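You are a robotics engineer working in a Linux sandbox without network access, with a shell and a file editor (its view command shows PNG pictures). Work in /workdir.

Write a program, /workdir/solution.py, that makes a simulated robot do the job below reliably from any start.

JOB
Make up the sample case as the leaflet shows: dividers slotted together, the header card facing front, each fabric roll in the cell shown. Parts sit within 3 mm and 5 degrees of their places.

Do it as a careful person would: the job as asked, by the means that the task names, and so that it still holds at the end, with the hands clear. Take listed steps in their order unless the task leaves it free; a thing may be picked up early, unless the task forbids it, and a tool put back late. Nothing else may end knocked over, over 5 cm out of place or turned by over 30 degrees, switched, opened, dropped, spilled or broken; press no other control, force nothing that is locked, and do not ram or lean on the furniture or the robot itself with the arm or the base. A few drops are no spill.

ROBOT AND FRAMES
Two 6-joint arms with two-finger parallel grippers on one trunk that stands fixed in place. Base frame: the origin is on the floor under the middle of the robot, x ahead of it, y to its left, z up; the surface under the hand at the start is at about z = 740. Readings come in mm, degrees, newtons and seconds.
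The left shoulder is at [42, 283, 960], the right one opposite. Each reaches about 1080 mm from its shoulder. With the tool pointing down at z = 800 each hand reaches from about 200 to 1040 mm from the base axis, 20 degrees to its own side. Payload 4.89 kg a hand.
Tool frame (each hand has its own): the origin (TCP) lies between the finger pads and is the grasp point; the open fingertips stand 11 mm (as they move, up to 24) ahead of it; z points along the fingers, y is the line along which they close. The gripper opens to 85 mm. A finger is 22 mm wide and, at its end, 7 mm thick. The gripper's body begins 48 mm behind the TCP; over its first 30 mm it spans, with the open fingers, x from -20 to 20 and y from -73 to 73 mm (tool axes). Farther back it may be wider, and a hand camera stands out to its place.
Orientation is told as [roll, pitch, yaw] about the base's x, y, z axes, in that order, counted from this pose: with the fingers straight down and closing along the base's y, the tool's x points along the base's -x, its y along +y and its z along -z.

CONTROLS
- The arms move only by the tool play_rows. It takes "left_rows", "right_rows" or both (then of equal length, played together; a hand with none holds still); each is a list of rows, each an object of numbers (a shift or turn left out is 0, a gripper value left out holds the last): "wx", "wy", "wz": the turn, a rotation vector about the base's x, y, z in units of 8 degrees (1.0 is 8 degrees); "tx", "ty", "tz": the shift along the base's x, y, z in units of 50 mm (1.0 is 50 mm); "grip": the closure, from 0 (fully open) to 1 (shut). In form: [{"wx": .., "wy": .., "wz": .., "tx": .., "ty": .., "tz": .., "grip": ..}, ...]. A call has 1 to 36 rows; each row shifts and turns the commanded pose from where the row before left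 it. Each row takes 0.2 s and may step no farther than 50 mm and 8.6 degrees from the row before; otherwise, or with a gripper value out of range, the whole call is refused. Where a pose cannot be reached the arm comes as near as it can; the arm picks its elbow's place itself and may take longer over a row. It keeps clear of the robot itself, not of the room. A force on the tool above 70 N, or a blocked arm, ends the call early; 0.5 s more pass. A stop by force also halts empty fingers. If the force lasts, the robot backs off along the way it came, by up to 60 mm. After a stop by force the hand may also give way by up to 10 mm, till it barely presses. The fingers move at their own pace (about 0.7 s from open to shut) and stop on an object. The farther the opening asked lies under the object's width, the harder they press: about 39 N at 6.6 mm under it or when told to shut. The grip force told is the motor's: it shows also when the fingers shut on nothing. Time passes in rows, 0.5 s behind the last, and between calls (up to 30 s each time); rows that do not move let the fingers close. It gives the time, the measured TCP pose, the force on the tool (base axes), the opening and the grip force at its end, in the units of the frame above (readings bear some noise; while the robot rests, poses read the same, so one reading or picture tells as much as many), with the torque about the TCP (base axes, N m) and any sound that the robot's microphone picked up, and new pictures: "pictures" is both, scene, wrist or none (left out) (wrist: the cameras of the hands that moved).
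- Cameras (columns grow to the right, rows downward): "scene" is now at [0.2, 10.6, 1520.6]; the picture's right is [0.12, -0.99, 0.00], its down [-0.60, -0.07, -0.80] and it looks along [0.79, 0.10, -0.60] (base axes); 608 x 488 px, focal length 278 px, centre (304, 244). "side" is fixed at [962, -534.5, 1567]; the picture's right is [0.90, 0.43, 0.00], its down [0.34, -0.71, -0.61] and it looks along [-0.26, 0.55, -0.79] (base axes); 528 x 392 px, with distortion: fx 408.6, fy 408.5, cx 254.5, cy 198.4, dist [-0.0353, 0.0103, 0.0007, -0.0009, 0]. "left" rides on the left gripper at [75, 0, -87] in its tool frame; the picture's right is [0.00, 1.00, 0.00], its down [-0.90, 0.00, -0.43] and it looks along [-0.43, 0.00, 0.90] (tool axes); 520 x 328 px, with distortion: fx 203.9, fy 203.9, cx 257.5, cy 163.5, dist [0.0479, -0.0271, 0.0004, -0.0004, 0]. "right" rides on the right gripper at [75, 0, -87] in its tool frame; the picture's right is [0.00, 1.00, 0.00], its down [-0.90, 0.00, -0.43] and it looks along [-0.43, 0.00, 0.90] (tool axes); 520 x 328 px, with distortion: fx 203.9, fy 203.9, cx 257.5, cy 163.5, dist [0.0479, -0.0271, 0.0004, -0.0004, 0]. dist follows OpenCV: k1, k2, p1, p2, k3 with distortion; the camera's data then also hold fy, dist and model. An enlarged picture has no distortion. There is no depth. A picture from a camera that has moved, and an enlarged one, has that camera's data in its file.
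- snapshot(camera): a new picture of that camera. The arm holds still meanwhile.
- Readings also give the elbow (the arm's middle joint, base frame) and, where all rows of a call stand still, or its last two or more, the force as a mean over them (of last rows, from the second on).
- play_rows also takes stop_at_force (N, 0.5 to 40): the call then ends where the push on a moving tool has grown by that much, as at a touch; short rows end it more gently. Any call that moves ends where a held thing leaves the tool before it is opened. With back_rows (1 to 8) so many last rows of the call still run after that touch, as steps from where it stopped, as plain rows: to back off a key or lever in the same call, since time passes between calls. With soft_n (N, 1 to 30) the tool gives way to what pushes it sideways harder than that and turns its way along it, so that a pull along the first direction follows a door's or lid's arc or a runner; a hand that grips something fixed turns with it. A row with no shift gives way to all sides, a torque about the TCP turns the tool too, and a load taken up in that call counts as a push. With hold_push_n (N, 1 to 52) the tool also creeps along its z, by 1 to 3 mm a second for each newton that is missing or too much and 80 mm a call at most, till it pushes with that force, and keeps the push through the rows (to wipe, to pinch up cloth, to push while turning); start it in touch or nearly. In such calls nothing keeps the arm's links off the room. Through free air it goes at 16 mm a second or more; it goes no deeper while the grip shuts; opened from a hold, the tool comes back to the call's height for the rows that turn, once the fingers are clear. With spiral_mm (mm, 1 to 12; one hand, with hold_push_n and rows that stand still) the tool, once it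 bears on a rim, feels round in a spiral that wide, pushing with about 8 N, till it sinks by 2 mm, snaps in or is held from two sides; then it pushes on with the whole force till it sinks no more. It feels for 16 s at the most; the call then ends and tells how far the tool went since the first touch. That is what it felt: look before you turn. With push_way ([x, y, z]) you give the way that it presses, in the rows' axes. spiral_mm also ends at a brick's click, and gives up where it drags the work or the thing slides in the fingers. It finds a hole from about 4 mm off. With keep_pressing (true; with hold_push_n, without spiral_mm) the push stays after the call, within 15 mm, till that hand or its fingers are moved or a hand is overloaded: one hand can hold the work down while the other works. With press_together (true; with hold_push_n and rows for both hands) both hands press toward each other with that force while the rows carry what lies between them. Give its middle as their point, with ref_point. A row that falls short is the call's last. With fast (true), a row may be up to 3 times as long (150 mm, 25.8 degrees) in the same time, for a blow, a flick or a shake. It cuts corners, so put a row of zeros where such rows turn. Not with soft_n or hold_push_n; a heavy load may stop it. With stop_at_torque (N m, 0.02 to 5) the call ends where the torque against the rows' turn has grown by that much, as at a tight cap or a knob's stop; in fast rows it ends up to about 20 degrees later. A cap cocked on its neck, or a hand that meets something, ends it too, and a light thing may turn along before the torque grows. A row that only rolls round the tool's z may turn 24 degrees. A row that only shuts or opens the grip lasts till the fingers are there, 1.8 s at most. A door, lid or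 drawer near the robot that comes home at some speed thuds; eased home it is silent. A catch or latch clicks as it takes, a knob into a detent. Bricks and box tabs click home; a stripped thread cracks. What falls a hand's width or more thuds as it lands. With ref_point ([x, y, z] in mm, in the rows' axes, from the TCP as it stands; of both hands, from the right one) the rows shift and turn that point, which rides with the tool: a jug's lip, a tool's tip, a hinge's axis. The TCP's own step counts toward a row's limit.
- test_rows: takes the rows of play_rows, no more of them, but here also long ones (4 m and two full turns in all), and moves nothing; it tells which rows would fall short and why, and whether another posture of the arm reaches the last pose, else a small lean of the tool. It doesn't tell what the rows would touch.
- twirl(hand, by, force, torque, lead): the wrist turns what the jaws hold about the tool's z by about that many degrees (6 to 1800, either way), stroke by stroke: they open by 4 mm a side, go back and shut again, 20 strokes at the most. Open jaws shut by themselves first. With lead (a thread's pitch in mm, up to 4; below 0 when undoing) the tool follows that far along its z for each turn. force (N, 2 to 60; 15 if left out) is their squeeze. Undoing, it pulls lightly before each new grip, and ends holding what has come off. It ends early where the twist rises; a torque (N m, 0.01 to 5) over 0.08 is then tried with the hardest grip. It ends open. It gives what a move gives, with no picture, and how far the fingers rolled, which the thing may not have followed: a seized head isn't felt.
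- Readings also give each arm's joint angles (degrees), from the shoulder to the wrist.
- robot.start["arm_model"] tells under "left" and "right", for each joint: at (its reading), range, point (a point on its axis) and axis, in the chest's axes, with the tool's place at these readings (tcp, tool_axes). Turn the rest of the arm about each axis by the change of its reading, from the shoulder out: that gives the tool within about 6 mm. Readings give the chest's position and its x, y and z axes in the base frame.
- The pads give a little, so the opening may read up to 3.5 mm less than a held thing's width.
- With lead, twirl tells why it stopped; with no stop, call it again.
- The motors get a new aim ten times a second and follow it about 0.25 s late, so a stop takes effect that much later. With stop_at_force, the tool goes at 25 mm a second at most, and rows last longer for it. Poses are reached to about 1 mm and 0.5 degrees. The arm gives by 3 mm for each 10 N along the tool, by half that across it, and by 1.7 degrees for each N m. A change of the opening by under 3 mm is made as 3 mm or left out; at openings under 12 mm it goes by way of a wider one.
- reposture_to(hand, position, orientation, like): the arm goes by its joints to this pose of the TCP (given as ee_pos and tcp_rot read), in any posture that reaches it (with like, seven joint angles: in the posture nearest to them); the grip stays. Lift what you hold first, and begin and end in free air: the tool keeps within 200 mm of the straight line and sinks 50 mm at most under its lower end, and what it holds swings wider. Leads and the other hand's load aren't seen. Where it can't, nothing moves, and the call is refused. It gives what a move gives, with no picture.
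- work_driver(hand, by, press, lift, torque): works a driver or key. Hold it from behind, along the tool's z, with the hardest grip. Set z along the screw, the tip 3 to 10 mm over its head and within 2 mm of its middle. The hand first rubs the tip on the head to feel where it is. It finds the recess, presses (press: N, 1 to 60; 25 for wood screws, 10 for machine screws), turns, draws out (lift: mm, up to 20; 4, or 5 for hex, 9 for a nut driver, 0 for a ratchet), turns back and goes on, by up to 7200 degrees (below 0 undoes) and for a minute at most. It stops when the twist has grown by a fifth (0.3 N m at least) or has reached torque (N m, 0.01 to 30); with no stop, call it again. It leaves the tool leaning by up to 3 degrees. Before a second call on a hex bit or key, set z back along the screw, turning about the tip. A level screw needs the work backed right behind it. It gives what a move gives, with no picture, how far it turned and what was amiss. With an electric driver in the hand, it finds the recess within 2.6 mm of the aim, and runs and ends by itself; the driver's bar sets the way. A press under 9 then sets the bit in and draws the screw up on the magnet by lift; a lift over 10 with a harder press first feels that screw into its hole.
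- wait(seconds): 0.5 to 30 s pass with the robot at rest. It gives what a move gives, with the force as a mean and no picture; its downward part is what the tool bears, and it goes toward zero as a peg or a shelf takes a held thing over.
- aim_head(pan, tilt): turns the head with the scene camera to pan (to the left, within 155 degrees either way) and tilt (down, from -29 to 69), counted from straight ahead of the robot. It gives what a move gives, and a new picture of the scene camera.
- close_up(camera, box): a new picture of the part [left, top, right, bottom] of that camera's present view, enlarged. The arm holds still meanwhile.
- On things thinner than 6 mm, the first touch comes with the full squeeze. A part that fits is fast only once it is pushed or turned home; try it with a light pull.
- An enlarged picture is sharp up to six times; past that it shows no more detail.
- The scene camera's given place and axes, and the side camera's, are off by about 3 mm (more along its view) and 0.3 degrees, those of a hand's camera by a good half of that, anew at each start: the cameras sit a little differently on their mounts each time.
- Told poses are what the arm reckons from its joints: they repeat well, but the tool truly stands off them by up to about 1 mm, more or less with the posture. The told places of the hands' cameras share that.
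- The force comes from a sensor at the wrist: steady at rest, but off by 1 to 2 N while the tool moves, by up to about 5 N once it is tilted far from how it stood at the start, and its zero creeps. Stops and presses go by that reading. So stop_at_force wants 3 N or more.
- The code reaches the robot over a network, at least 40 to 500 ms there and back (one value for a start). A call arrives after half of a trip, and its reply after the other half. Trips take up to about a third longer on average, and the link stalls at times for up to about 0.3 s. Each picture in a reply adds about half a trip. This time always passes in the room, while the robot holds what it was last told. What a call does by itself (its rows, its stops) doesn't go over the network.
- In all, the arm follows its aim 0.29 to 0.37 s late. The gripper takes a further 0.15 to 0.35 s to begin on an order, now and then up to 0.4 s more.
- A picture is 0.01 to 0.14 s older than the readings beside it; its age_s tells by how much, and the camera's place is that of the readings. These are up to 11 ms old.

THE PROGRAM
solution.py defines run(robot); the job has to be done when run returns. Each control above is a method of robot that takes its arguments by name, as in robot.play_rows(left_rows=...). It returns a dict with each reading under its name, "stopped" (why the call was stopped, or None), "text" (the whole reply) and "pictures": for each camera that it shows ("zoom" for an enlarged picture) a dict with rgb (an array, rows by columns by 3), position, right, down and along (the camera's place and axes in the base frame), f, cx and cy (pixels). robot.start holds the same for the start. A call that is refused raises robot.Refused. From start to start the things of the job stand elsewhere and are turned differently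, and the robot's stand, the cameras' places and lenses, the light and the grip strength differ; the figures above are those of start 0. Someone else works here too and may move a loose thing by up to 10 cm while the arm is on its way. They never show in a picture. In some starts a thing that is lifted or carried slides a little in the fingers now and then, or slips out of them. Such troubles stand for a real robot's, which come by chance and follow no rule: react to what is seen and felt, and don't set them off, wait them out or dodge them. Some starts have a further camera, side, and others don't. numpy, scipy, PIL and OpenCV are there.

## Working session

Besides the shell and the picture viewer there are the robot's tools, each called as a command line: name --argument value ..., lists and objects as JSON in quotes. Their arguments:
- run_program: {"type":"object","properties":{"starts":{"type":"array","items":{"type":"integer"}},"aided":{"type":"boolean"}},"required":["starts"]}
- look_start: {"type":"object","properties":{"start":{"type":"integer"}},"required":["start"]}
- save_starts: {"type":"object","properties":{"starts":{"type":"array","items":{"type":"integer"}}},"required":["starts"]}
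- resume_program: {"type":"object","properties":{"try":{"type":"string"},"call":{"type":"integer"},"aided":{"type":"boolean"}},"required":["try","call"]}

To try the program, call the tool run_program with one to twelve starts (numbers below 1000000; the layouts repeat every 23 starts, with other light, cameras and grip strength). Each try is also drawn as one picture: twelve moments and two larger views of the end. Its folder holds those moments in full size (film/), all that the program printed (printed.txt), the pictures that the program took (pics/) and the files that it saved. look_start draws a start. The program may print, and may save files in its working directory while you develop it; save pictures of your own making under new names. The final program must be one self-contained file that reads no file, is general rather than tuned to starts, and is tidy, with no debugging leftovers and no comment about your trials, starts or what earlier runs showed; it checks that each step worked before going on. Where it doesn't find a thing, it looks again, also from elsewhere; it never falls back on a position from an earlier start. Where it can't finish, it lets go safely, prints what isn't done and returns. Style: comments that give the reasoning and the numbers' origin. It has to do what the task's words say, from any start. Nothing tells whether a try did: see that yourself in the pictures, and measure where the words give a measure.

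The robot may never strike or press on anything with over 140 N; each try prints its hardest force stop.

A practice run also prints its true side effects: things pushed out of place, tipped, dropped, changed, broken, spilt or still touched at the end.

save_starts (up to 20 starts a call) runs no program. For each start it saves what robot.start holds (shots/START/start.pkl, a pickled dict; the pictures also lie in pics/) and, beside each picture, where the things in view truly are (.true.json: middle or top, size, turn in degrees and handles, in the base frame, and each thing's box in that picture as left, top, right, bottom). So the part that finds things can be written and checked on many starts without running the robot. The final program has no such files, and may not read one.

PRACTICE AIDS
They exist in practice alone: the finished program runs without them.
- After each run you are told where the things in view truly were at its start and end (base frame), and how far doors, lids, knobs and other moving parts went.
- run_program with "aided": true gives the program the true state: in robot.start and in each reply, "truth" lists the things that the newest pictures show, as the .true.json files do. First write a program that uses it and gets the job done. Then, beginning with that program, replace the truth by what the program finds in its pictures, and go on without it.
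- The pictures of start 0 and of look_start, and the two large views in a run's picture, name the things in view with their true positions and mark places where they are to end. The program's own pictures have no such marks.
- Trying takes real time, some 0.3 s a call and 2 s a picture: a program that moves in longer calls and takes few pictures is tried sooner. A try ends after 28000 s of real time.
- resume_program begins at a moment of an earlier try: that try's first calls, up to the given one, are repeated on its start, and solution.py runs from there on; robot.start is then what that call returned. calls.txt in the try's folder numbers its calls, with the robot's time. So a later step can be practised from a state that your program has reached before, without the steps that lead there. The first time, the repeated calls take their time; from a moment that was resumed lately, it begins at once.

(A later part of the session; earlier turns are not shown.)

```bash
cd /workdir && sed -n 1,330p src/70_job.py
```

```text
# ---------------------------------------------------------------- the job

LOW = TABLE + ROLL_H + 15                          # what is carried stays above the rolls
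HIGH = SLOT_FLOOR + SIZE['card'][1] + 18           # and an empty hand above the card
# Of the 3 mm that a part may be off, a third is left for the error of measuring.
TOLERANCE = 2.1


def calibrate(views, fits):
    """A hand camera's mount, and the case's pose, from fits of the case in pictures
    that were taken with the wrist turned different ways.  The priors are the errors
    that the task gives for the mount and for each pose of the arm."""
    def misses(x):
        found = [x[3:9] / (2, 2, 2, 0.2, 0.2, 0.2), x[9:] / 0.4]
        for view, fit, shift in zip(views, fits, x[9:].reshape(-1, 3)):
            view.remount(x[3:9])
            points = CASE_EDGES.at(x[:3]).points + shift
            off = ((view.project(points) - fit.pixels) * fit.normals).sum(1) * view.mm_per_pixel(points)
            found.append(off[fit.good])
        return np.concatenate(found)

    x = least_squares(misses, np.append(fits[0].value[:3], np.zeros(6 + 3 * len(views)))).x
    say('shifts', x[9:])
    if min(fit.support for fit in fits) < 0.6 or np.abs(x[9:]).max() > 1.5:
        raise Trouble('the case moved while it was looked at')
    return x[3:9], np.append(x[:3], 0.0)


class Job:
    def __init__(self, robot):
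        self.robot = robot
        self.left, self.right = Arm(robot, 'left'), Arm(robot, 'right')
        self.head = View(robot.aim_head(pan=0, tilt=42)['pictures']['scene'])
        self.scene_shift = None                    # the head camera's error, once a hand has looked too
        self.edge = self.case = self.block = self.leaflet = None
        self.tints = None                          # of the roll that belongs in each cell
        self.racked = []                           # the block's slots that still hold a part
        self.fitted = []                           # the seats that are done
        self.rolls = {}                            # cell: where its roll is, while it isn't done
        self.filled = []                           # the cells that are done
        self.pulled = 0.0                          # how far the block has been drawn in

    # ------------------------------------------------------------ moving about

    def things(self, without=None):
        """All that a hand could hit or that could hide something."""
        found = case_boxes(self.case) + block_boxes(self.block, self.racked) + [leaflet_box(self.leaflet)]
        return found + self.contents(without) + [roll for cell, roll in self.rolls.items() if cell != without]

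    def contents(self, without=None):
        return ([seat_box(self.case, seat) for seat in self.fitted if seat != without]
                + [self.home(cell) for cell in self.filled if cell != without])

    def home(self, cell):
        return Roll.standing(placed(self.case, CELLS[cell]), FLOOR)

    def travel(self, arm, goal, gap=None):
        """Up, across and down, with the other arm out of the way.  A load goes no
        higher than it must, so that little happens if it slips."""
        if np.linalg.norm((goal - arm.aim)[:2]) < 12 and np.abs(goal - arm.aim)[3:].max() < 8:
            return arm.move(goal, gap=gap)
        if goal[0] != PARKED[arm.side][0]:
            self.park(self.right if arm is self.left else self.left)
        points = np.vstack([hand_skin(PICK_GAP, 12.0)] + ([arm.load] if arm.held else []))
        for level in np.linspace(LOW, HIGH, 5) if arm.held else [HIGH]:
            ends = [shifted(pose, max(level - pose[2] - (points @ tool_axes(pose)[2]).min(), 0.0) * UP)
                    for pose in (arm.aim, goal)]
            if level == HIGH or all(clearance(drawn_in(arm.side, pose), points, self.things()) > 9
                                    for pose in between(*ends, 12.0)):
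                return arm.move(*ends, goal, gap=gap)

    def park(self, arm):
        self.travel(arm, tool_pose(PARKED[arm.side], 0.0)) if np.linalg.norm(arm.pose[:3] - PARKED[arm.side]) > 10 else None

    # ------------------------------------------------------------ looking

    def vantages(self, point, radius):
        """Pictures of a part of the table: the head's, then each hand's from high up."""
        point = np.array(point, float)
        for arm in (self.left, self.right):
            self.park(arm)
        view = View(zoom(self.robot, 'scene', self.head, point, radius))
        if self.scene_shift is not None:
            view.remount(np.append(view.told_axes @ self.scene_shift, np.zeros(3)))
        yield view
        for arm in sorted((self.left, self.right), key=lambda arm: np.linalg.norm(point - SHOULDER[arm.side])):
            outward = heading(point - SHOULDER[arm.side])
            above = tool_pose((*(point - 130 * way(outward))[:2], 1080.0), outward)
            self.travel(arm, drawn_in(arm.side, above, 20.0), gap=85.0)
            yield arm.look(point, radius)

    def survey(self):
        """Finds everything on the table afresh."""
        self.racked = [slot for seat, slot in zip(SEATS, TAKEN_FROM) if seat not in self.fitted]
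        for view in self.vantages((800, 20, RIM), 440):
            self.edge = find_table_edge(view) if self.edge is None else self.edge
            leaflet, clearness = find_leaflet(view, np.array([1080.0, -50.0]), 300)
            if clearness > 0.65:
                self.leaflet = leaflet
            # The card hides the lip, so the case's way round is then known only from before.
            fit = find_case(view, np.array([800.0, 30.0]), 260,
                            self.case[2] + np.arange(-42.0, 43.0, 3.0) if self.fitted else ALL_ROUND)
            say('leaflet', self.leaflet, clearness, 'edge', self.edge, 'case', fit.value, fit.support, fit.wood)
            if self.leaflet is not None and fit.support > (0.5 if self.filled else 0.7):
                self.case = fit.value
                break
        else:
            raise Trouble('the case or the leaflet is not to be seen')
        for view in self.vantages((800, 270, RIM), 260) if self.racked else ():
            fit = find_block(view, self.racked, np.array([800.0, 270.0]), 230, np.arange(-70.0, 71.0, 2.0))
            say('block', fit.value, fit.support, fit.agree)
            if fit.support > 0.55:
                self.block = fit.value
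                break
        else:
            if self.racked:
                raise Trouble('the block is not to be seen')
        if self.tints is None:
            self.read_leaflet()
        self.find_rolls()

    def standing_rolls(self, view, middle):
        """The rolls that stand on the table in this picture, and their tints."""
        mat = mat_colour(view)
        spots = spot_rolls(view, middle, 380)
        say('spots', [round(s, 2) for _, s in spots[:12]])
        rolls = [Roll.standing(xy) for xy, score in spots
                 if score > 0.7 and drag_room(self.case[:2], self.case[2], xy[None])[0] > 10]
        return rolls, np.array([tint(top_colour(view, roll.top)[0] / mat * 90) for roll in rolls]).reshape(-1, 2)

    def read_leaflet(self):
        """Gives each cell the roll whose colour is most like that of its disc."""
        for view in self.vantages((820, -130, TABLE + ROLL_H), 310):
            rolls, tints = self.standing_rolls(view, np.array([820.0, -110.0]))
            if len(rolls) >= len(CELLS):
                break
        else:
            raise Trouble('a roll is not to be seen')
        self.rolls = dict(enumerate(rolls))
        for view in self.vantages(placed(self.leaflet, on_sheet(*DISCS[4])), 220):
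            leaflet = find_leaflet(view, placed(self.leaflet, on_sheet(*DISCS[4])), 40)[0]
            view.blockers += case_boxes(self.case) + block_boxes(self.block, self.racked) + rolls
            discs = [c if c is None else tint(c / mat_colour(view) * 90) for c in disc_colours(view, leaflet)]
            # One hidden disc gets the roll that is left over.
            cost = np.array([np.zeros(len(tints)) if d is None else np.linalg.norm(tints - d, axis=1) for d in discs])
            cells, chosen = linear_sum_assignment(cost)
            say('discs', cost[cells, chosen], np.sort(cost, 1)[:, 1])
            if sum(d is None for d in discs) <= 1 and cost[cells, chosen].max() < 0.45:
                self.tints = tints[chosen]
                return
        raise Trouble("the leaflet's plan can't be read")

    def find_rolls(self):
        """Finds the rolls that aren't done, by their colours."""
        self.rolls = {}
        for view in self.vantages((820, -110, TABLE + ROLL_H), 330):
            for roll, colour in zip(*self.standing_rolls(view, np.array([820.0, -110.0]))):
                misfit = np.linalg.norm(self.tints - colour, axis=1)
                if misfit.min() < 0.15 and misfit.argmin() not in self.filled:
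                    self.rolls.setdefault(int(misfit.argmin()), roll)
            if len(self.rolls) + len(self.filled) == len(CELLS):
                return
            keep('lost', view, self.left)
        raise Trouble('a roll is not to be seen')

    def over_case(self, arm, turned=0.0):
        """Takes a hand to where its camera sees all of the case."""
        yaw = heading(origin_of(self.case) - SHOULDER[arm.side]) + turned
        pose = tool_pose(placed(self.case, (0, 0, 940.0)) - 15 * way(yaw), yaw)
        self.travel(arm, drawn_in(arm.side, pose, 8.0), gap=85.0)

    def see_case(self, arm, blockers=()):
        """Measures the case from where the hand is, and gives the picture."""
        tall = [thing for thing in self.contents() if isinstance(thing, Roll) or thing.half[2] > 30]
        view = arm.look(placed(self.case, (0, 0, RIM)), 130, tall + list(blockers))
        dividers = sum((seat_edges(seat) for seat in self.fitted if seat[0] != 'card'), Edges())

        def refined(guess):
            return fit_case(view, guess, more=dividers, height=0.1 if arm.calibrated else 2.0)

        fit = refined(self.case)
        if fit.support < 0.8:
            near = find_case(view, self.case, 20, self.case[2] + np.arange(-6.0, 7.0, 2.0))
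            fit = max(fit, refined(near.value), key=lambda fit: fit.support)
        say('see_case', fit.value, fit.value[:3] - self.case[:3], 'support', fit.support, fit.good.sum())
        if fit.support < 0.65 or fit.error[:2].max() > 0.3:
            keep('moved', view, arm, case=self.case)
            fit = find_case(arm.look(blockers=blockers), self.case, 130, self.case[2] + np.arange(-45.0, 46.0, 3.0))
            self.case = fit.value if fit.support > 0.5 else self.case
            raise Trouble('the case is not where it was')
        self.case = fit.value
        return view

    def first_look(self):
        """Sets the head's camera right by the left hand's view of the case."""
        seen = self.case
        self.over_case(self.left)
        fit = find_case(self.left.look(placed(seen, (0, 0, RIM)), 150), seen, 24)
        say('first', fit.value, fit.value - seen, fit.support)
        if fit.support < 0.7:
            raise Trouble('the case is not where it was seen')
        self.case = fit.value
        self.scene_shift = shift = (placed(self.case, (CELL_X[1], 0, 0)) - placed(seen, (CELL_X[1], 0, 0))) * (1, 1, 0)
        self.edge, self.block, self.leaflet = self.edge + shift[0], self.block + shift, self.leaflet + shift
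        self.rolls = {cell: Roll(roll.middle + shift, roll.axis) for cell, roll in self.rolls.items()}

    def calibrate(self, arm):
        views, fits = [], []
        for turned in np.array([135.0, 45.0, -45.0, -135.0]) * (-1 if arm is self.left else 1):
            self.over_case(arm, turned)
            views.append(arm.look(placed(self.case, (0, 0, RIM)), 125, self.contents()))
            near = find_case(views[-1], self.case, 12, self.case[2] + np.arange(-2.0, 3.0, 2.0))
            fits.append(fit_case(views[-1], near.value))
        arm.mount, self.case = calibrate(views, fits)
        arm.mat, arm.calibrated = mat_colour(views[1]), True
        say('mount', arm.side, arm.mount, self.case, [round(fit.support, 2) for fit in fits])

    # ------------------------------------------------------------ the case

    def block_room(self):
        """The outline of the room that the block needs, with its way in and back."""
        pull = block_pull(self.block, self.racked)
        return outline(self.block, (-BLOCK_X - pull, -80), (BLOCK_X + self.pulled, 80)), pull

    def case_is_workable(self):
        marks, pull = self.block_room()
        return (abs(wrap(self.case[2])) < 35 and case_slack(self.case[:2], self.case[2]) >= 3
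                and (not pull or drag_room(self.case[:2], self.case[2], marks).min() > 3))

    def plan_drag(self):
        """The arm, the wall, the case's poses and the hand's for a drag.  The
        hand leans only where it needs the reach."""
        fixed = np.vstack([self.block_room()[0], outline(self.leaflet, (0, -SHEET[0] / 2), (10, SHEET[0] / 2))])
        rolls = np.array([roll.middle[:2] for roll in self.rolls.values()]).reshape(-1, 2)
        tall = block_boxes(self.block, self.racked) + [leaflet_box(self.leaflet)]
        points = hand_skin(WALL_GAP, 8.0)
        for lean, arm in itertools.product((0.0, -25.0, 25.0), (self.left, self.right)):
            for wall, route in case_routes(self.case, fixed, rolls, self.edge, arm.side, lean):
                for turned in (0.0, 180.0, -180.0, 360.0, -360.0):
                    poses = [wall_grip(pose, (*wall[:2], wall[2] + turned), -lean if turned % 360 else lean)
                             for pose in route]
                    if (all(reaches(arm.side, pose, 2.0) and clearance(pose, points, tall) > 5 for pose in poses)
                            and clearance(poses[0], points, self.contents()) > 2):
                        return arm, wall, route, poses
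        raise Trouble('there is no room to bring the case within reach')

    def drag_case(self):
        """Draws the case, by a wall, to where it faces the robot within reach."""
        arm, wall, route, poses = self.plan_drag()
        say('route', arm.side, wall, route[0], route[-1], len(route), poses[0])

        def room(marks):
            return np.min([drag_room(pose[:2], pose[2], marks, wall) for pose in route], 0) - ROLL_R

        for cell, roll in list(self.rolls.items()):
            if room(roll.middle[None, :2])[0] < 4 or clearance(poses[0], hand_skin(WALL_GAP, 8.0), [roll]) < 3:
                say('ASIDE', cell)
                return self.set_aside(cell, room)
        self.travel(arm, drawn_in(arm.side, shifted(poses[0], 70 * UP)), gap=WALL_GAP)
        self.see_case(arm)
        if np.linalg.norm(self.case[:2] - route[0][:2]) > 6:
            raise Trouble('the case has been moved')
        arm.move(shifted(poses[0], 25 * UP))
        if arm.feel(-25 * UP, 8.0) > 3:
            raise Trouble('the fingers met the rim')
        arm.close(case_boxes(self.case)[0], CASE_Y - INNER_Y, WALL_GAP)
        try:
            # The lattice's corners are rounded off, and a row is half a step.
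            smooth = ndimage.uniform_filter1d(np.array(poses[:1] + poses + poses[-1:]), 3, axis=0, mode='nearest')
            arm.play([pose for a, b in zip(smooth, smooth[1:]) for pose in between(a, b, 12.0, 7.0)])
        finally:
            arm.open(WALL_GAP)
        self.case = np.array([*route[-1][:2], wrap(route[-1][2]), 0.0])
        arm.move(shifted(arm.aim, 70 * UP))
        self.see_case(arm)

    # ------------------------------------------------------------ the flat parts

    def slot_grip(self, slot):
        kind, x = RACKED[slot]
        return part_grip(kind, placed(self.block, (x, 0.0, racked_top(slot)[2])), self.block[2] + 90)

    def see_block(self, slot):
        """Measures the block from above one of its slots, and gives the picture."""
        view = self.left.look(placed(self.block, racked_top(slot) + (0, -20, 0)), 110)
        fit = find_block(view, self.racked, self.block, 14, self.block[2] + np.arange(-4.0, 5.0, 2.0))
        say('block', fit.value, fit.value - self.block, fit.support, fit.agree)
        keep(f'rack{slot}', view, self.left, block=fit.value)
        if fit.support < 0.5:
            raise Trouble('the block is not where it was')
        self.block = fit.value
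        return view

    def take_part(self, slot):
        """Grips the part that stands in this slot of the block."""
        arm, kind = self.left, RACKED[slot][0]
        # The card leans in its slot: the fingers open wider and set it upright.
        gap = 34.0 if kind == 'card' else 22.0
        self.travel(arm, drawn_in('left', shifted(self.slot_grip(slot), 45 * UP)), gap=gap)
        if not part_shows(self.see_block(slot), self.block, slot):
            raise Trouble(f'the {kind} part is not in its slot')
        arm.move(shifted(self.slot_grip(slot), 22 * UP))
        if arm.feel(-22 * UP) > 4:
            raise Trouble(f'the fingers met the top of the {kind} part')
        arm.close(racked_box(self.block, slot), THICK, gap)

    def slide_block(self, pull):
        """Moves the block toward the robot by the part that the hand holds."""
        self.left.move(shifted(self.left.aim, -pull * way(self.block[2])), step=12.0)
        self.pulled += pull
        self.block = self.block - pull * way(self.block[2])

    def lower_part(self, kind, home, depth, asides, guide=0.0):
        """Feeds the held part into a slot `depth` deep, in which the hand's pose is
        to be `home`.  `asides` are the offsets across it for each try.  With a
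        `guide`, it first moves so far across, against a wall that leads to the slot."""
        arm, along, across = self.left, way(home[5]), way(home[5] + 90)
        clear = -1.2 * guide * across
        arm.move(shifted(home, clear + (depth + 20) * UP))
        # A part that has slid down in the fingers gets there that much sooner.
        ready = depth + 5 if arm.feel(-15 * UP) < 1.5 else arm.pose[2] - home[2] + 5
        nudge = step = 0.0
        for attempt, aside in enumerate(asides):
            arm.move(np.array([*arm.aim[:2], home[2] + ready, *arm.aim[3:]]), step=12.0)
            arm.settle(shifted(home, clear + nudge * along + aside * across + ready * UP))
            nudge, force, torque = (arm.pose - home)[:3] @ along, arm.force, arm.torque
            say('low hover', (arm.pose - home)[:3] @ turn('z', home[5]), (arm.pose - home)[3:])
            if guide:
```

```bash
cd /workdir && sed -n 330,640p src/70_job.py; cat x_dbg.py dv.py
```

```text
            if guide:
                arm.move(shifted(arm.aim, guide * across - clear), step=2.0)
            # A groove's flare takes a firm push; the card would only turn in the fingers.
            if arm.feel(-14 * UP, 6.0 if kind == 'card' else 12.0, 2.0) < 2:
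                if guide:
                    arm.move(shifted(arm.aim, -guide * across))
                arm.feel((home[2] - 1 - arm.aim[2]) * UP, 14.0, 3.0)
                if arm.pose[2] - home[2] < min(depth - 6, PART_DEPTH - 2):
                    say(kind, 'inserted', (arm.pose - home)[:3] @ turn('z', home[5]), arm.force)
                    return
            # The torque tells which end is caught.  The steps away from it are
            # smaller than the play in the slot, and are halved on turning back.
            if arm.force[2] - force[2] < 4:
                arm.play([shifted(arm.aim, -1.8 * UP)])
            force, torque = arm.force - force, arm.torque - torque
            caught = 1000 * torque @ np.cross(along, UP) - (SIZE[kind][1] + 8) * force @ along
            say(kind, 'BLOCKED', (arm.pose - home)[:3] @ turn('z', home[5]), force @ turn('z', home[5]), torque @ turn('z', home[5]), caught / max(force[2], 0.1))
            step = -np.sign(caught) * (1.2 if step * caught <= 0 else max(abs(step) / 2, 0.5))
            nudge += step
        arm.move(shifted(arm.aim, (home[2] + depth + 20 - arm.aim[2]) * UP), step=12.0)
        raise Trouble(f'the {kind} part does not go in')

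    def seat_part(self, seat):
        """Carries the held part to the case, sees how it hangs, and slots it in."""
        arm, (kind, x, y, turned) = self.left, seat
        length, height = SIZE[kind]
        # Held a little to one side, the part's end shows against the mat.
        shown = placed(self.case, (x, y, RIM + 26 + height)) - 15 * way(self.case[2] + turned)
        hover = part_grip(kind, shown, self.case[2] + turned)
        self.travel(arm, hover)
        self.see_case(arm)
        shown, yaw = shown + (arm.pose - hover)[:3], arm.pose[5]
        view = arm.look(shown - (length / 2 - 20) * way(yaw), 42)
        view.blockers = []
        keep(f'held{len(self.fitted)}', view, arm, top=shown)
        real, real_yaw = held_part(view, kind, shown, yaw)
        say('held', kind, (real - shown) @ turn('z', yaw), real_yaw - yaw)
        home = part_grip(kind, placed(self.case, (x, y, FLOOR + height)), self.case[2] + turned + yaw - real_yaw)
        # The card's slot has no flare, but the lip behind it guides the card.
        self.lower_part(kind, shifted(home, shown - real), RIM - FLOOR, [0.0] * 6 + [0.8, -0.8],
                        -2.5 if kind == 'card' else 0.0)

    def rack_part(self, slot):
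        """Puts the held part back into the block."""
        self.travel(self.left, shifted(self.slot_grip(slot), 45 * UP))
        self.see_block(slot)
        self.lower_part(RACKED[slot][0], self.slot_grip(slot), BLOCK_TOP - SLOT_FLOOR,
                        (0.0, 0.8, -0.8, 1.6, -1.6, 2.4, -2.4))
        self.left.open(22.0)

    def fit_part(self, seat, slot):
        arm = self.left
        # The block is drawn in by its nearest part, and pushed back by its last.
        pull, nearest = block_pull(self.block, self.racked), min(self.racked)
        self.take_part(nearest if pull else slot)
        if pull:
            self.slide_block(pull + 5)
            if nearest != slot:
                return arm.open(22.0)
        elif len(self.racked) == 1 and self.pulled > 10:
            self.slide_block(-self.pulled)
        self.racked.remove(slot)
        try:
            arm.move(shifted(arm.aim, 25 * UP), step=12.0)
            self.seat_part(seat)
        except Trouble:
            if arm.held:
                self.rack_part(slot)
            raise
        arm.open(22.0)
        self.fitted.append(seat)
        self.press_home(seat)

    def part_heights(self, seat):
        """How far each end of a part in the case stands too high.  That shows from aside."""
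        arm, (kind, x, y, turned) = self.left, seat
        aside = (0, -80 * np.sign(y), 0) if y else (-80, 0, 0)
        top = placed(self.case, np.add((x, y, FLOOR + SIZE[kind][1] + 55), aside))
        arm.move(shifted(arm.aim, 40 * UP), part_grip(kind, top, self.case[2] + turned))
        view = self.see_case(arm)
        view.blockers = arm.outline() + [seat_box(self.case, s) for s in self.fitted if s[0] == 'card' != kind]
        edges = seat_edges(seat)
        share = (edges.points - (x, y, 0)) @ way(turned) / SIZE[kind][0] + 0.5

        def model(heights):
            raised = edges.points + np.outer(heights[0] + share * (heights[1] - heights[0]), UP)
            return Edges(raised, edges.along, edges.inward).at(self.case)

        fit = max((Fit(view, model, (h, h), (6.0, 6.0), (3.0, 1.5, 1.0)) for h in (0.0, 7.0, 14.0)),
                  key=lambda fit: fit.support - 0.005 * np.abs(fit.value).max())
        say('seated', kind, fit.value, fit.support, fit.seen.sum(), fit.error)
        keep(f'seated{len(self.fitted)}', view, arm, case=self.case)
        return fit.value if fit.support > 0.4 else None

    def press_home(self, seat):
        """Sees that a part sits on the case's floor, and presses it down if not."""
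        arm, (kind, x, y, turned) = self.left, seat
        for attempt in range(4):
            heights = self.part_heights(seat)
            if heights is not None and heights.max() < TOLERANCE:
                return
            if heights is None or attempt == 3:
                break
            along = 0.3 * SIZE[kind][0] * np.clip((heights[1] - heights[0]) / 2, -1, 1) * way(turned)
            top = placed(self.case, along + (x, y, FLOOR + SIZE[kind][1]))
            grip = part_grip(kind, top + PART_DEPTH * UP, self.case[2] + turned)
            self.travel(arm, shifted(grip, (heights.max() + 12) * UP), gap=0.0)
            arm.feel(-(heights.max() + 16) * UP, 12.0 + 4 * attempt, 3.0)
            say('PRESSED', kind, heights, arm.pose[2] - grip[2], arm.force)
            # The touch measures the height too, and is not misled by a part's lean.
            if abs(heights[1] - heights[0]) < 2 and arm.pose[2] + 0.3 * arm.force[2] - grip[2] < 1.5:
                return arm.move(shifted(arm.aim, 40 * UP))
        self.fitted.remove(seat)
        raise Trouble(f'the {kind} part is not in its place')

    # ------------------------------------------------------------ the rolls

    def plan_roll(self, cell):
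        """The room that the hand has, the arm, its grip on the roll, and its yaw
        against the case's in the cell.  The lean must be the same in both places."""
        things, top, best = self.things(cell), self.home(cell).top, (-99.0,)
        for arm, lean in itertools.product((self.right, self.left), LEANS):
            ends = [roll_grip(top, self.case[2] + yaw, lean) for yaw in CELL_YAWS]
            ends = [pose for pose in ends if reaches(arm.side, shifted(pose, (ROLL_H + 8) * UP), 0.0)]
            there, end = roomiest(arm.side, ends, RELEASE_GAP, things, 4.0)
            if there > best[0]:
                here, grip = roomiest(arm.side, free_grips(arm.side, self.rolls[cell].top, lean), PICK_GAP, things)
                if min(here, there) > best[0] + 0.5:
                    best = (min(here, there), arm, grip, end[5] - self.case[2])
            if best[0] >= 4:
                break
        return best

    def take_roll(self, cell, arm, grip):
        top = self.rolls[cell].top
        self.travel(arm, drawn_in(arm.side, shifted(grip, 45 * UP)), gap=PICK_GAP)
        view = arm.look(top - 25 * UP, 60, self.things(cell))
        xy, score = spot_rolls(view, top, 20, top[2])[0]
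        fit = fit_roll(view, [*xy, top[2], 0, 0], (5, 5, 0.5, 0.1, 0.1))
        misfit = np.linalg.norm(self.tints - tint(top_colour(view, fit.value, top[2])[0] / arm.mat * 90), axis=1)
        shift = (fit.value[:3] - top) * (1, 1, 0)
        say('roll', cell, arm.side, grip[3:], 'spot', score, 'fit', fit.value - [*top, 0, 0], fit.support, 'colour', misfit[cell], np.delete(misfit, cell).min())
        keep(f'pick{cell}', view, arm, top=top)
        if fit.support < 0.55 or misfit.argmin() != cell or np.linalg.norm(shift) > 12:
            raise Trouble('a roll is not where it was')
        # The other rolls were seen in the same picture as this one, and share its error.
        self.rolls = {cell: Roll(roll.middle + shift, roll.axis) for cell, roll in self.rolls.items()}
        arm.move(shifted(grip, shift + 22 * UP))
        if arm.feel(-22 * UP) > 4:
            raise Trouble('the fingers met the top of a roll')
        arm.close(self.rolls[cell], 2 * ROLL_R, PICK_GAP)
        del self.rolls[cell]
        arm.move(shifted(arm.aim, 20 * UP), step=12.0)

    def set_down(self, arm, cell, near, lean, room=None):
        """Stands the held roll on a free spot of the table, in reach of the right
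        hand.  `room` tells how far spots are from what has to stay free."""
        xy, things = Plan(near, 300.0, 12.0).xy.reshape(-1, 2), self.things()
        spots = np.column_stack([xy, np.full(len(xy), TABLE + ROLL_R)])
        free = np.min([thing.distance(spots) for thing in things], 0) - ROLL_R
        free = np.minimum(free, room(xy) if room else free)
        good = (free > 35) & (xy[:, 0] > self.edge + 60) & (np.abs(xy[:, 1]) < 380) & (slack('right', spots) > 0)
        for spot in sorted(xy[good], key=lambda spot: np.linalg.norm(spot - near[:2]))[:40]:
            roll = Roll.standing(spot)
            spare, grip = roomiest(arm.side, free_grips(arm.side, roll.top, lean), PICK_GAP, things)
            if spare > 6:
                self.travel(arm, shifted(grip, 22 * UP))
                arm.feel(-30 * UP)
                arm.open(PICK_GAP + 8)
                self.rolls[cell] = roll
                return arm.move(shifted(arm.aim, 45 * UP), step=20.0)
        raise Trouble('there is no room to set a roll down')

    def set_aside(self, cell, room=None):
        roll, things = self.rolls[cell], self.things(cell)
        for arm, lean in itertools.product((self.right, self.left), LEANS):
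            spare, grip = roomiest(arm.side, free_grips(arm.side, roll.top, lean), PICK_GAP, things)
            if spare > 1.5:
                self.take_roll(cell, arm, grip)
                return self.set_down(arm, cell, roll.middle, lean, room)
        raise Trouble('there is no room for the fingers round a roll')

    def seat_roll(self, cell, arm, lean, turned):
        """Carries the held roll to its cell, sees how it hangs, and lowers it in."""
        for _ in range(3):
            shown = self.home(cell).top + (ROLL_H + 18) * UP
            hover = roll_grip(shown, self.case[2] + turned, lean)
            self.travel(arm, hover)
            shown = shown + (arm.pose - hover)[:3]
            view = arm.look(shown - 38 * UP, 52)
            keep(f'rheld{cell}', view, arm, top=shown)
            fit = fit_roll(view, [*shown, 0, 0], (5, 5, 5, 5, 5), (6.0, 4.0, 2.5, 1.5, 1.0))
            say('held', (fit.value[:3] - shown) @ turn('z', hover[5]), fit.value[3:] @ turn('z', hover[5])[:2, :2], fit.support)
            if fit.support < 0.55:
                raise Trouble('the held roll does not show')
            held = Roll(fit.value[:3] - ROLL_H / 2 * roll_axis(fit.value), roll_axis(fit.value))
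            self.see_case(arm, [held])
            # The roll can only have tilted about the line along which the fingers close.
            tilt = np.degrees(np.arcsin(held.axis @ way(hover[5])))
            lean = -arm.pose[4] + tilt if abs(tilt) > 1.5 else lean
            home = tool_pose(self.home(cell).middle, self.case[2] + turned, lean)
            home = shifted(home, -tool_axes(home) @ ((held.middle - arm.pose[:3]) @ tool_axes(arm.pose)))
            ready = shifted(home, (RIM + 4 - FLOOR) * UP)
            arm.move(shifted(home, (ROLL_H + 8) * UP), ready, step=15.0)
            arm.settle(ready)
            if arm.feel(-12 * UP, 5.0, 2.0) < 2:
                arm.feel((home[2] - 1 - arm.aim[2]) * UP, 5.0, 3.0)
            say('inserted', arm.pose - home, arm.force)
            if arm.pose[2] - home[2] < 10:
                return
        raise Trouble('a roll does not go into its cell')

    def check_roll(self, view, arm, cell):
        """Takes a cell off the list of those done unless its roll stands in its middle."""
        top = self.home(cell).top
        view.blockers = arm.outline() + self.things(cell)
        fit = fit_roll(view, [*top, 0, 0], (5, 5, 0.5, 0.1, 0.1))
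        misfit = np.linalg.norm(self.tints - tint(top_colour(view, fit.value, top[2])[0] / arm.mat * 90), axis=1)
        say('set', cell, (fit.value[:3] - top) @ turn('z', self.case[2]), fit.support, misfit[cell], np.delete(misfit, cell).min())
        if fit.support < 0.55 or misfit.argmin() != cell:
            self.filled.remove(cell)
            raise Trouble('a roll is not in its cell')
        if np.linalg.norm((fit.value[:3] - top)[:2]) > TOLERANCE:
            say('OFF', cell)
            self.filled.remove(cell)
            self.rolls[cell] = Roll.standing(fit.value, FLOOR)

    def fill_cell(self):
        """Does the first cell in the order for whose roll the fingers have room."""
        for cell in (cell for cell in FILL_ORDER if cell in self.rolls):
            room, *plan = self.plan_roll(cell)
            say('plan', cell, room)
            if room > 1.5:
                break
        else:
            if self.case_is_workable():
                raise Trouble('there is no room for the fingers round a roll')
            return self.drag_case()
        arm, grip, turned = plan
        origin = self.rolls[cell].middle
        self.take_roll(cell, arm, grip)
        try:
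            self.seat_roll(cell, arm, -grip[4], turned)
        except Trouble:
            if arm.held:
                self.set_down(arm, cell, origin, -grip[4])
            raise
        arm.open(RELEASE_GAP)
        self.filled.append(cell)
        arm.move(shifted(arm.aim, 50 * UP), step=20.0)
        self.check_roll(self.see_case(arm), arm, cell)

    # ------------------------------------------------------------ the whole

    def step(self):
        """Does the next thing that is due.  Gives whether the job is done."""
        if self.scene_shift is None:
            self.first_look()
        elif not self.filled and not self.case_is_workable():
            self.drag_case()
        elif not self.left.calibrated:
            self.calibrate(self.left)
        elif len(self.fitted) < len(SEATS):
            self.fit_part(SEATS[len(self.fitted)], TAKEN_FROM[len(self.fitted)])
        elif not self.right.calibrated:
            self.calibrate(self.right)
        elif self.rolls:
            self.fill_cell()
        else:
            self.over_case(self.right)
            view = self.see_case(self.right)
            keep('final', view, self.right, case=self.case)
            for cell in list(self.filled):
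                self.check_roll(view, self.right, cell)
            return not self.rolls
        return False

    def do(self):
        """Step by step; after a trouble everything is looked at again.  Without
        troubles the job takes 19 steps."""
        troubles, unsure = 0, True
        for _ in range(60):
            try:
                if unsure:
                    self.survey()
                if self.step():
                    return
                troubles, unsure = 0, False
            except (Trouble, self.robot.Refused) as trouble:
                say('TROUBLE', trouble)
                troubles, unsure = troubles + 1, True
                if troubles > 3 or self.left.held or self.right.held:
                    raise
        raise Trouble('it takes too many tries')


def run(robot):
    job = Job(robot)
    try:
        job.do()
        print('done')
    except (Trouble, robot.Refused) as trouble:
        print('not done:', trouble)
    for arm in (job.left, job.right):
        if not arm.held:
            job.park(arm)
    summary(job)


import pickle
np.set_printoptions(suppress=True, linewidth=200, precision=2)
LOG = []
def say(*a):
    line = ' '.join(str(np.round(x, 2) if isinstance(x, (float, np.floating)) else x) for x in a)
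    LOG.append(line)
    with open('log.txt', 'a') as f: f.write(line + '\n')
DATA = {}
def keep(name, view, arm, **more):
    while name in DATA: name += "'"
    DATA[name] = dict(view=view.__dict__ | dict(blockers=[], rgb=view.rgb.astype(np.uint8)), pose=arm.pose.copy(), gap=arm.gap, mount=arm.mount, **more)
    pickle.dump(DATA[name], open(name + '.pkl', 'wb'))
def summary(job):
    for l in LOG:
        if any(k in l for k in ('TROU', 'DROP', 'BLOCKED', 'PRESSED', 'OFF', 'ASIDE')): print(l[:170].replace('\n', ' '))
from lib import *
import pickle,glob,os
from PIL import Image
np.set_printoptions(suppress=True,linewidth=200,precision=2)
def mkview(d):
    v=View.__new__(View); v.__dict__.update(d['view']); v.rgb=v.rgb.astype(np.float32); return v
def loadrun(r):
    if os.path.exists(f'runs/{r}/data.pkl'): return pickle.load(open(f'runs/{r}/data.pkl','rb'))
    return {os.path.basename(f)[:-4]:pickle.load(open(f,'rb')) for f in sorted(glob.glob(f'runs/{r}/*.pkl'))}
def dump(v,f,pts=None,scale=1):
    im=cv2.resize(v.rgb.astype(np.uint8),None,fx=scale,fy=scale,interpolation=cv2.INTER_CUBIC)
    if pts is not None:
        for p in (v.project(pts)+0.5)*scale-0.5: cv2.circle(im,(int(round(p[0])),int(round(p[1]))),1,(0,255,255),-1)
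    Image.fromarray(im).save(f)
import json
def loadpic(f):
    d=json.load(open(f.replace('.png','.json'))); d['rgb']=np.array(Image.open(f).convert('RGB')); return d
```

```bash
cd /workdir && cat src/30_case.py src/35_block.py src/40_rolls.py src/45_leaflet.py
```

```text
# ---------------------------------------------------------------- the case

def case_edges():
    """The edges of the rim's and the lip's upper faces."""
    line, e = Edges.line, Edges()
    front, half = -CASE_X, MOUTH / 2
    e += line((front, 3 - CASE_Y, RIM), (front, CASE_Y - 3, RIM), (1, 0, 0))
    e += line((SLOT_FRONT, 3 - SLOT_Y, RIM), (SLOT_FRONT, SLOT_Y - 3, RIM), (-1, 0, 0))
    e += line((CASE_X, 3 - CASE_Y, LIP), (CASE_X, CASE_Y - 3, LIP), (-1, 0, 0))
    for side in (1, -1):
        e += line((front + 3, side * CASE_Y, RIM), (SLOT_FRONT - 3, side * CASE_Y, RIM), (0, -side, 0))
        stops = (INNER_BACK + half,) + LONG_X + (INNER_FRONT - half,)
        for a, b in zip(stops, stops[1:]):
            e += line((a - half - 2, side * INNER_Y, RIM), (b + half + 2, side * INNER_Y, RIM), (0, side, 0))
        wall = INNER_BACK if side > 0 else INNER_FRONT
        stops = (INNER_Y + half,) + CROSS_Y + (-INNER_Y - half,)
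        for a, b in zip(stops, stops[1:]):
            e += line((wall, a - half - 2, RIM), (wall, b + half + 2, RIM), (side, 0, 0))
        for k, flank in itertools.product((0, 1), (1, -1)):
            x, y = LONG_X[k] + flank * half, CROSS_Y[k] + flank * half
            e += line((x, side * (INNER_Y + 1), RIM), (x, side * (INNER_Y + 4), RIM), (flank, 0, 0), 1.5)
            e += line((wall + side, y, RIM), (wall + 4 * side, y, RIM), (0, flank, 0), 1.5)
    return e


CASE_EDGES = case_edges()
ALL_ROUND = np.arange(-180.0, 180.0, 3.0)


def woodiness(rgb):
    """Whether a colour is a brown: clearly more red than green than blue."""
    r, g, b = np.moveaxis(np.log(rgb + 10), -1, 0)
    return (r - b > 0.3) & (r - g > 0.1) & (g > b)


def case_boxes(pose):
    return [Box.at(pose, (-CASE_X, -CASE_Y, TABLE), (CASE_X, CASE_Y, RIM)),
            Box.at(pose, (SLOT_BACK, -CASE_Y, TABLE), (CASE_X, CASE_Y, LIP))]


def fit_case(view, guess, reaches=(4.0, 2.5, 1.5, 1.2), more=Edges(), height=2.0):
    """`more` are the edges of what is already in it, and `height` is how far the
    camera may be mistaken about its own height."""
    fit = Fit(view, (CASE_EDGES + more).at, np.append(guess[:3], 0.0), (20.0, 20.0, 10.0, height), reaches)
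    rim = CASE_EDGES.at(fit.value)[fit.seen[:len(CASE_EDGES)]]
    fit.wood = woodiness(view.colours(rim.points + 2 * rim.inward)).mean() if len(rim) else 0.0
    return fit


def find_case(view, middle, half, yaws=ALL_ROUND):
    """The best fit of the case near `middle`.  Its rim is nearly square, so the
    likeliest place is fitted in every quarter turn that `yaws` allows; the lip
    then tells them apart, as only one outline covers all the wood and no mat."""
    fits = [fit_case(view, pose) for pose in search(view, CASE_EDGES, np.array(middle[:2]), half, yaws)]
    best = max(fits, key=lambda fit: fit.good.sum() * fit.wood)
    rim_middle, fits = placed(best.value, (CELL_X[1], 0, 0)), [best]
    for yaw in best.value[2] + np.array([90.0, 180.0, -90.0]):
        if np.abs(wrap(yaw - yaws)).min() < 5:
            fits.append(fit_case(view, np.append((rim_middle - CELL_X[1] * way(yaw))[:2], wrap(yaw))))
    wood = np.where(woodiness(view.rgb), 1.0, -1.0)
    cover = np.array([wood[view.silhouette(case_boxes(fit.value))].sum() for fit in fits])
    # Two per cent of the outline weigh as much as a tenth of the edges.
    pixels = (2 * CASE_X / view.mm_per_pixel(rim_middle + RIM * UP)) ** 2
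    return fits[int(np.argmax(5 * cover / pixels + [fit.support for fit in fits]))]


# ---------------------------------------------------------------- the block

def top_edges(kind, x, z):
    """Both long edges of a flat part's top, which lies along y."""
    end = SIZE[kind][0] / 2 - 4
    # A long divider's top is cut by the slots for the cross dividers.
    runs = [(-end, -30), (-21, 21), (30, end)] if kind == 'long' else [(-end, end)]
    return sum((Edges.line((x + side * THICK / 2, a, z), (x + side * THICK / 2, b, z), (-side, 0, 0))
                for a, b in runs for side in (1, -1)), Edges())


def held_part(view, kind, top, yaw):
    """Where a flat part really is whose top's middle should be at `top`, seen
    edge on from beyond the fingers: that middle, and the part's yaw."""
    half, out = SIZE[kind][0] / 2, -way(yaw)
    # Its near end is where the bright strip of its top stops.
    along = half + np.arange(-14.0, 14.0, 0.1)
    strip = top + along[:, None, None] * out + np.outer((-0.7, 0.0, 0.7), np.cross(UP, out))
    drop = -ndimage.gaussian_filter1d(view.colours(strip)[..., 0].mean(1), 4.0, order=1, mode='nearest')
    top = top + (along[np.argmax(drop)] - half) * out
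    edges = top_edges(kind, 0.0, 0.0)
    edges = edges[edges.points[:, 1] > 24]
    fit = Fit(view, lambda v: edges.moved(top + v[0] * way(yaw + 90), turn('z', yaw + 90 + v[1])),
              (0.0, 0.0), (1.5, 0.3), (2.0, 1.0))
    if drop.max() < 1.5 or fit.support < 0.5:
        raise Trouble(f'the held {kind} part does not show')
    return top + fit.value[0] * way(yaw + 90), yaw + fit.value[1]


def racked_top(slot):
    """Where the middle of a part's top lies in the block's frame."""
    kind, x = RACKED[slot]
    return np.array([x + (CARD_LEAN if kind == 'card' else 0.0), 0.0, SLOT_FLOOR + SIZE[kind][1]])


def block_edges(slots):
    """The tops of the parts that are still in the block, and the block's own."""
    e = sum((top_edges(RACKED[slot][0], *racked_top(slot)[[0, 2]]) for slot in slots), Edges())
    for side in (1, -1):
        e += Edges.line((side * BLOCK_X, 3 - BLOCK_Y, BLOCK_TOP), (side * BLOCK_X, BLOCK_Y - 3, BLOCK_TOP),
                        (-side, 0, 0))
        e += Edges.line((3 - BLOCK_X, side * BLOCK_Y, BLOCK_TOP), (BLOCK_X - 3, side * BLOCK_Y, BLOCK_TOP),
                        (0, -side, 0))
    return e


def racked_box(pose, slot):
    top, half = racked_top(slot), SIZE[RACKED[slot][0]][0] / 2
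    return Box.at(pose, (top[0] - THICK / 2, -half, SLOT_FLOOR), (RACKED[slot][1] + THICK / 2, half, top[2]))


def block_boxes(pose, slots):
    return ([Box.at(pose, (-BLOCK_X, -BLOCK_Y, TABLE), (BLOCK_X, BLOCK_Y, BLOCK_TOP))]
            + [racked_box(pose, slot) for slot in slots])


def find_block(view, slots, middle, half, yaws=np.arange(-180.0, 180.0, 2.0)):
    """The best fit of the block near `middle`.  The rows of parts also match
    one slot along or the other way round; the colours settle that, as the long
    dividers are brown and the cross dividers and the card white."""
    edges, fits = block_edges(slots), []
    for pose in search(view, edges, np.array(middle[:2]), half, yaws, step=1.5, count=6):
        all_edges = edges.at(pose)
        hidden = np.any([racked_box(pose, slot).hides(view.eye, all_edges.points + 2 * UP, 0.0)
                         for slot in slots] + [np.zeros(len(edges), bool)], 0)
        fit = Fit(view, edges[~hidden].at, pose, (10.0, 10.0, 5.0), (3.0, 2.0))
        agree = [1.0]
        for slot in slots:
            tops = placed(fit.value, racked_top(slot) + np.outer(np.linspace(-55, 55, 12), (0, 1, 0)))
            tops = tops[view.shows(tops)]
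            if len(tops):
                agree.append(np.mean(woodiness(view.colours(tops)) == (RACKED[slot][0] == 'long')))
        fit.agree = np.mean(agree)
        fits.append(fit)
    return max(fits, key=lambda fit: fit.good.sum() * fit.agree ** 2)



def part_shows(view, block, slot):
    """Whether a flat part stands in this slot: its ends overhang the block, and
    so show bright against the mat.  The card may lean by 12 mm either way."""
    kind, x = RACKED[slot]
    half, play = SIZE[kind][0] / 2, 12.0 if kind == 'card' else 2.0
    across, along = np.meshgrid(np.arange(-play, play + 0.1, 0.5), np.arange(3.0 - half, half - 2), indexing='ij')
    points = placed(block, np.dstack([x + across, along, 0 * along + racked_top(slot)[2]]))
    behind = view.silhouette([Box.at(block, (-BLOCK_X - 9, -BLOCK_Y - 3, TABLE), (BLOCK_X + 9, BLOCK_Y + 3, BLOCK_TOP))])
    seen = view.shows(points) & (view.pixels(view.project(points), behind.astype(np.float32)) == 0)
    beside = [view.colours(points + side * 4.0 * way(block[2]))[..., 0] for side in (1, -1)]
    brighter = view.colours(points)[..., 0] > 1.3 * np.minimum(*beside)
    return ((brighter & seen).sum(1) / np.maximum(seen.sum(1), 6)).max() > 0.7

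# ---------------------------------------------------------------- the rolls

def disc(radius, step):
    ticks = np.arange(-radius, radius + step / 2, step)
    xy = np.stack(np.meshgrid(ticks, ticks), -1).reshape(-1, 2)
    return xy[np.linalg.norm(xy, axis=1) <= radius]


def arc(z, degrees, radius=ROLL_R):
    """A level arc round the z axis; its inward side is the middle."""
    a = np.radians(np.asarray(degrees, float))
    out = np.stack([np.cos(a), np.sin(a), 0 * a], -1)
    return Edges(radius * out + z * UP, np.cross(UP, out), -out)


def tint(rgb):
    """Two numbers for a colour that don't depend on how brightly it is lit."""
    r, g, b = np.moveaxis(np.log(np.asarray(rgb, float) + 12), -1, 0)
    return np.stack([(r - g) / np.sqrt(2), (r + g - 2 * b) / np.sqrt(6)], -1)


def mat_colour(view):
    """The commonest colour on the table is the grey mat's: it shows the
    camera's colour cast and brightness."""
    image, seen = Plan((800.0, 0.0), 350.0, 5.0).draw(view, TABLE)
    pixels = image[seen]
    pixels = pixels[np.linalg.norm(tint(pixels), axis=1) < 0.22]
    return np.median(pixels, 0) if len(pixels) > 30 else np.full(3, 90.0)


def colour_step(profiles):
    """How fast the colour changes along each profile, whichever way."""
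    change = np.gradient(profiles, axis=1) / (profiles.mean((1, 2), keepdims=True) + 30)
    return np.linalg.norm(change - 0.5 * change.mean(-1, keepdims=True), axis=-1)


def ring_score(image, seen, radius):
    """How clearly a circle of this radius (in pixels) shows round each pixel."""
    image = cv2.GaussianBlur(np.log(image + 20), (0, 0), 1.0)
    image = image - 0.4 * image.mean(-1, keepdims=True)
    gx, gy = (cv2.Sobel(image, cv2.CV_32F, *d) / 8 for d in ((1, 0), (0, 1)))
    # With the angle doubled, an edge counts the same whichever side is brighter.
    level = (gx * gx + gy * gy).sum(-1) + 0.02 ** 2
    twice = [(gx * gx - gy * gy).sum(-1) / level * seen, 2 * (gx * gy).sum(-1) / level * seen]
    ring = arc(0.0, np.arange(0.0, 360.0, 3.0), radius).points[:, :2]
    angle = 2 * np.arctan2(ring[:, 1], ring[:, 0])
    return sum(correlate(t, stamp(ring, w / len(ring))) for t, w in zip(twice, (np.cos(angle), np.sin(angle))))


def spot_rolls(view, middle, half, top=TABLE + ROLL_H, count=24):
    """Places near `middle` where a circle of a roll's size shows at the height
    of a roll's top, each with how clearly it shows."""
    plan = Plan(middle, half + ROLL_R + 6, 1.25)
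    score = ring_score(*plan.draw(view, top), ROLL_R / plan.step)
    score[np.abs(plan.xy - middle[:2]).max(-1) > half] = -1
    return [(plan.xy[i, j], float(score[i, j])) for i, j in plan.peaks(score, count, 24.0)]


def top_colour(view, xy, top=TABLE + ROLL_H):
    """A roll's colour, and how far the tint varies over its top."""
    inside = disc(ROLL_R - 5, 2.5)
    points = np.column_stack([inside + xy[:2], np.full(len(inside), top)])
    seen = view.shows(points)
    if seen.mean() < 0.4:
        return np.zeros(3), 9.0
    rgb = view.colours(points[seen])
    middle = np.median(rgb, 0)
    return middle, float(np.percentile(np.linalg.norm(tint(rgb) - tint(middle), axis=1), 85))



def roll_axis(value):
    """A roll's pose is the middle of its top, and its tilt about x and y."""
    return Rotation.from_rotvec([value[3], value[4], 0.0], degrees=True).as_matrix()[:, 2]


def roll_edges(top, axis, eye):
    """The edges of a roll that show from `eye`: the top's rim, the two sides, and
    the near halves of the band's edges and of the foot."""
    aside = eye - top - axis * ((eye - top) @ axis)
    half = np.degrees(np.arccos(ROLL_R / max(np.linalg.norm(aside), ROLL_R + 1)))
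    e = arc(-0.5, np.arange(0.0, 360.0, 10.0))     # both ends are rounded by half a millimetre
    for depth, radius in ((BAND[0], BAND_R), (BAND[1], BAND_R), (ROLL_H - 0.5, ROLL_R)):
        e += arc(-depth, np.linspace(-0.8, 0.8, 13) * half, radius)
    for side in (1, -1):
        out = way(side * half)
        e += Edges.line((ROLL_R + 0.3) * out - 3 * UP, (ROLL_R + 0.3) * out - (ROLL_H - 3) * UP, -out)
    return e.moved(top, np.column_stack([unit(aside), np.cross(axis, unit(aside)), axis]))


def fit_roll(view, guess, spread, reaches=(4.0, 2.5, 1.5, 1.0)):
    return Fit(view, lambda value: roll_edges(value[:3], roll_axis(value), view.eye), guess, spread, reaches,
               response=colour_step)


# ---------------------------------------------------------------- the leaflet and the table

def on_sheet(right, up):
    """Points of the leaflet, from the middle of its foot, in its own frame."""
    right, up = np.broadcast_arrays(np.asarray(right, float), np.asarray(up, float))
    return np.stack([up * np.sin(np.radians(SHEET_LEAN)), -right,
                     TABLE + 2 + up * np.cos(np.radians(SHEET_LEAN))], -1)


def leaflet_box(pose):
    return Box((0, -SHEET[0] / 2, 0), (20, SHEET[0] / 2, SHEET[1]), (pose[0], pose[1], TABLE),
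               turn('z', pose[2]) @ turn('y', SHEET_LEAN))


def find_leaflet(view, middle, half):
    """The leaflet's pose, from the three by three discs of its plan, and how
    clearly they show."""
    discs = on_sheet(*DISCS.T)
    radius = DISC_R / view.mm_per_pixel(np.append(middle[:2], discs[4, 2]))
    rings = np.max([ring_score(view.rgb, 1.0, radius * k) for k in (0.88, 1.0, 1.12)], 0)
    plan = Plan(middle, half, 3.0)
    ground = np.dstack([plan.xy, np.zeros(plan.xy.shape[:2])])
    best = (-1.0, None)
    for yaw in np.arange(-32.0, 33.0, 4.0):
        offsets = placed((0, 0, yaw), discs - discs[4] * (1, 1, 0))
        score = np.mean([view.pixels(view.project(ground + offset), rings) for offset in offsets], 0)
        i, j = np.unravel_index(np.argmax(score), score.shape)
        if score[i, j] > best[0]:
            best = float(score[i, j]), np.append(plan.xy[i, j] - placed((0, 0, yaw), discs[4])[:2], yaw)
    return best[1], best[0]


def disc_colours(view, pose):
    """The colour of each of the plan's discs, or None where it is hidden."""
    colours = []
    for middle in DISCS:
        points = placed(pose, on_sheet(*(middle + disc(DISC_R - 4, 2.0)).T))
        seen = view.shows(points, margin=4.0)
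        colours.append(np.median(view.colours(points[seen]), 0) if seen.mean() > 0.25 else None)
    return colours


def find_table_edge(view):
    """The x of the table's front edge at its farthest from the robot.  The edge
    is where the grey mat gives way to a wooden rim, in a straight line."""
    plan = Plan((600.0, 0.0), 300.0, 2.0)
    image, seen = plan.draw(view, TABLE)
    warmth = np.log(image[..., 0] + 10) - np.log(image[..., 2] + 10)
    step = np.clip(np.roll(warmth, 2, 1) - np.roll(warmth, -2, 1), -0.3, 0.3) * seen
    rows, columns = np.indices(step.shape)
    lines = [(step[rows, np.clip(columns + np.round(k * (rows - len(rows) / 2)).astype(int), 2, len(rows) - 3)]
              .mean(0), k) for k in np.arange(-0.1, 0.101, 0.005)]
    profile, k = max(lines, key=lambda line: line[0].max())
    return float(plan.xy[0, np.argmax(profile), 0] + 300 * abs(k))
```

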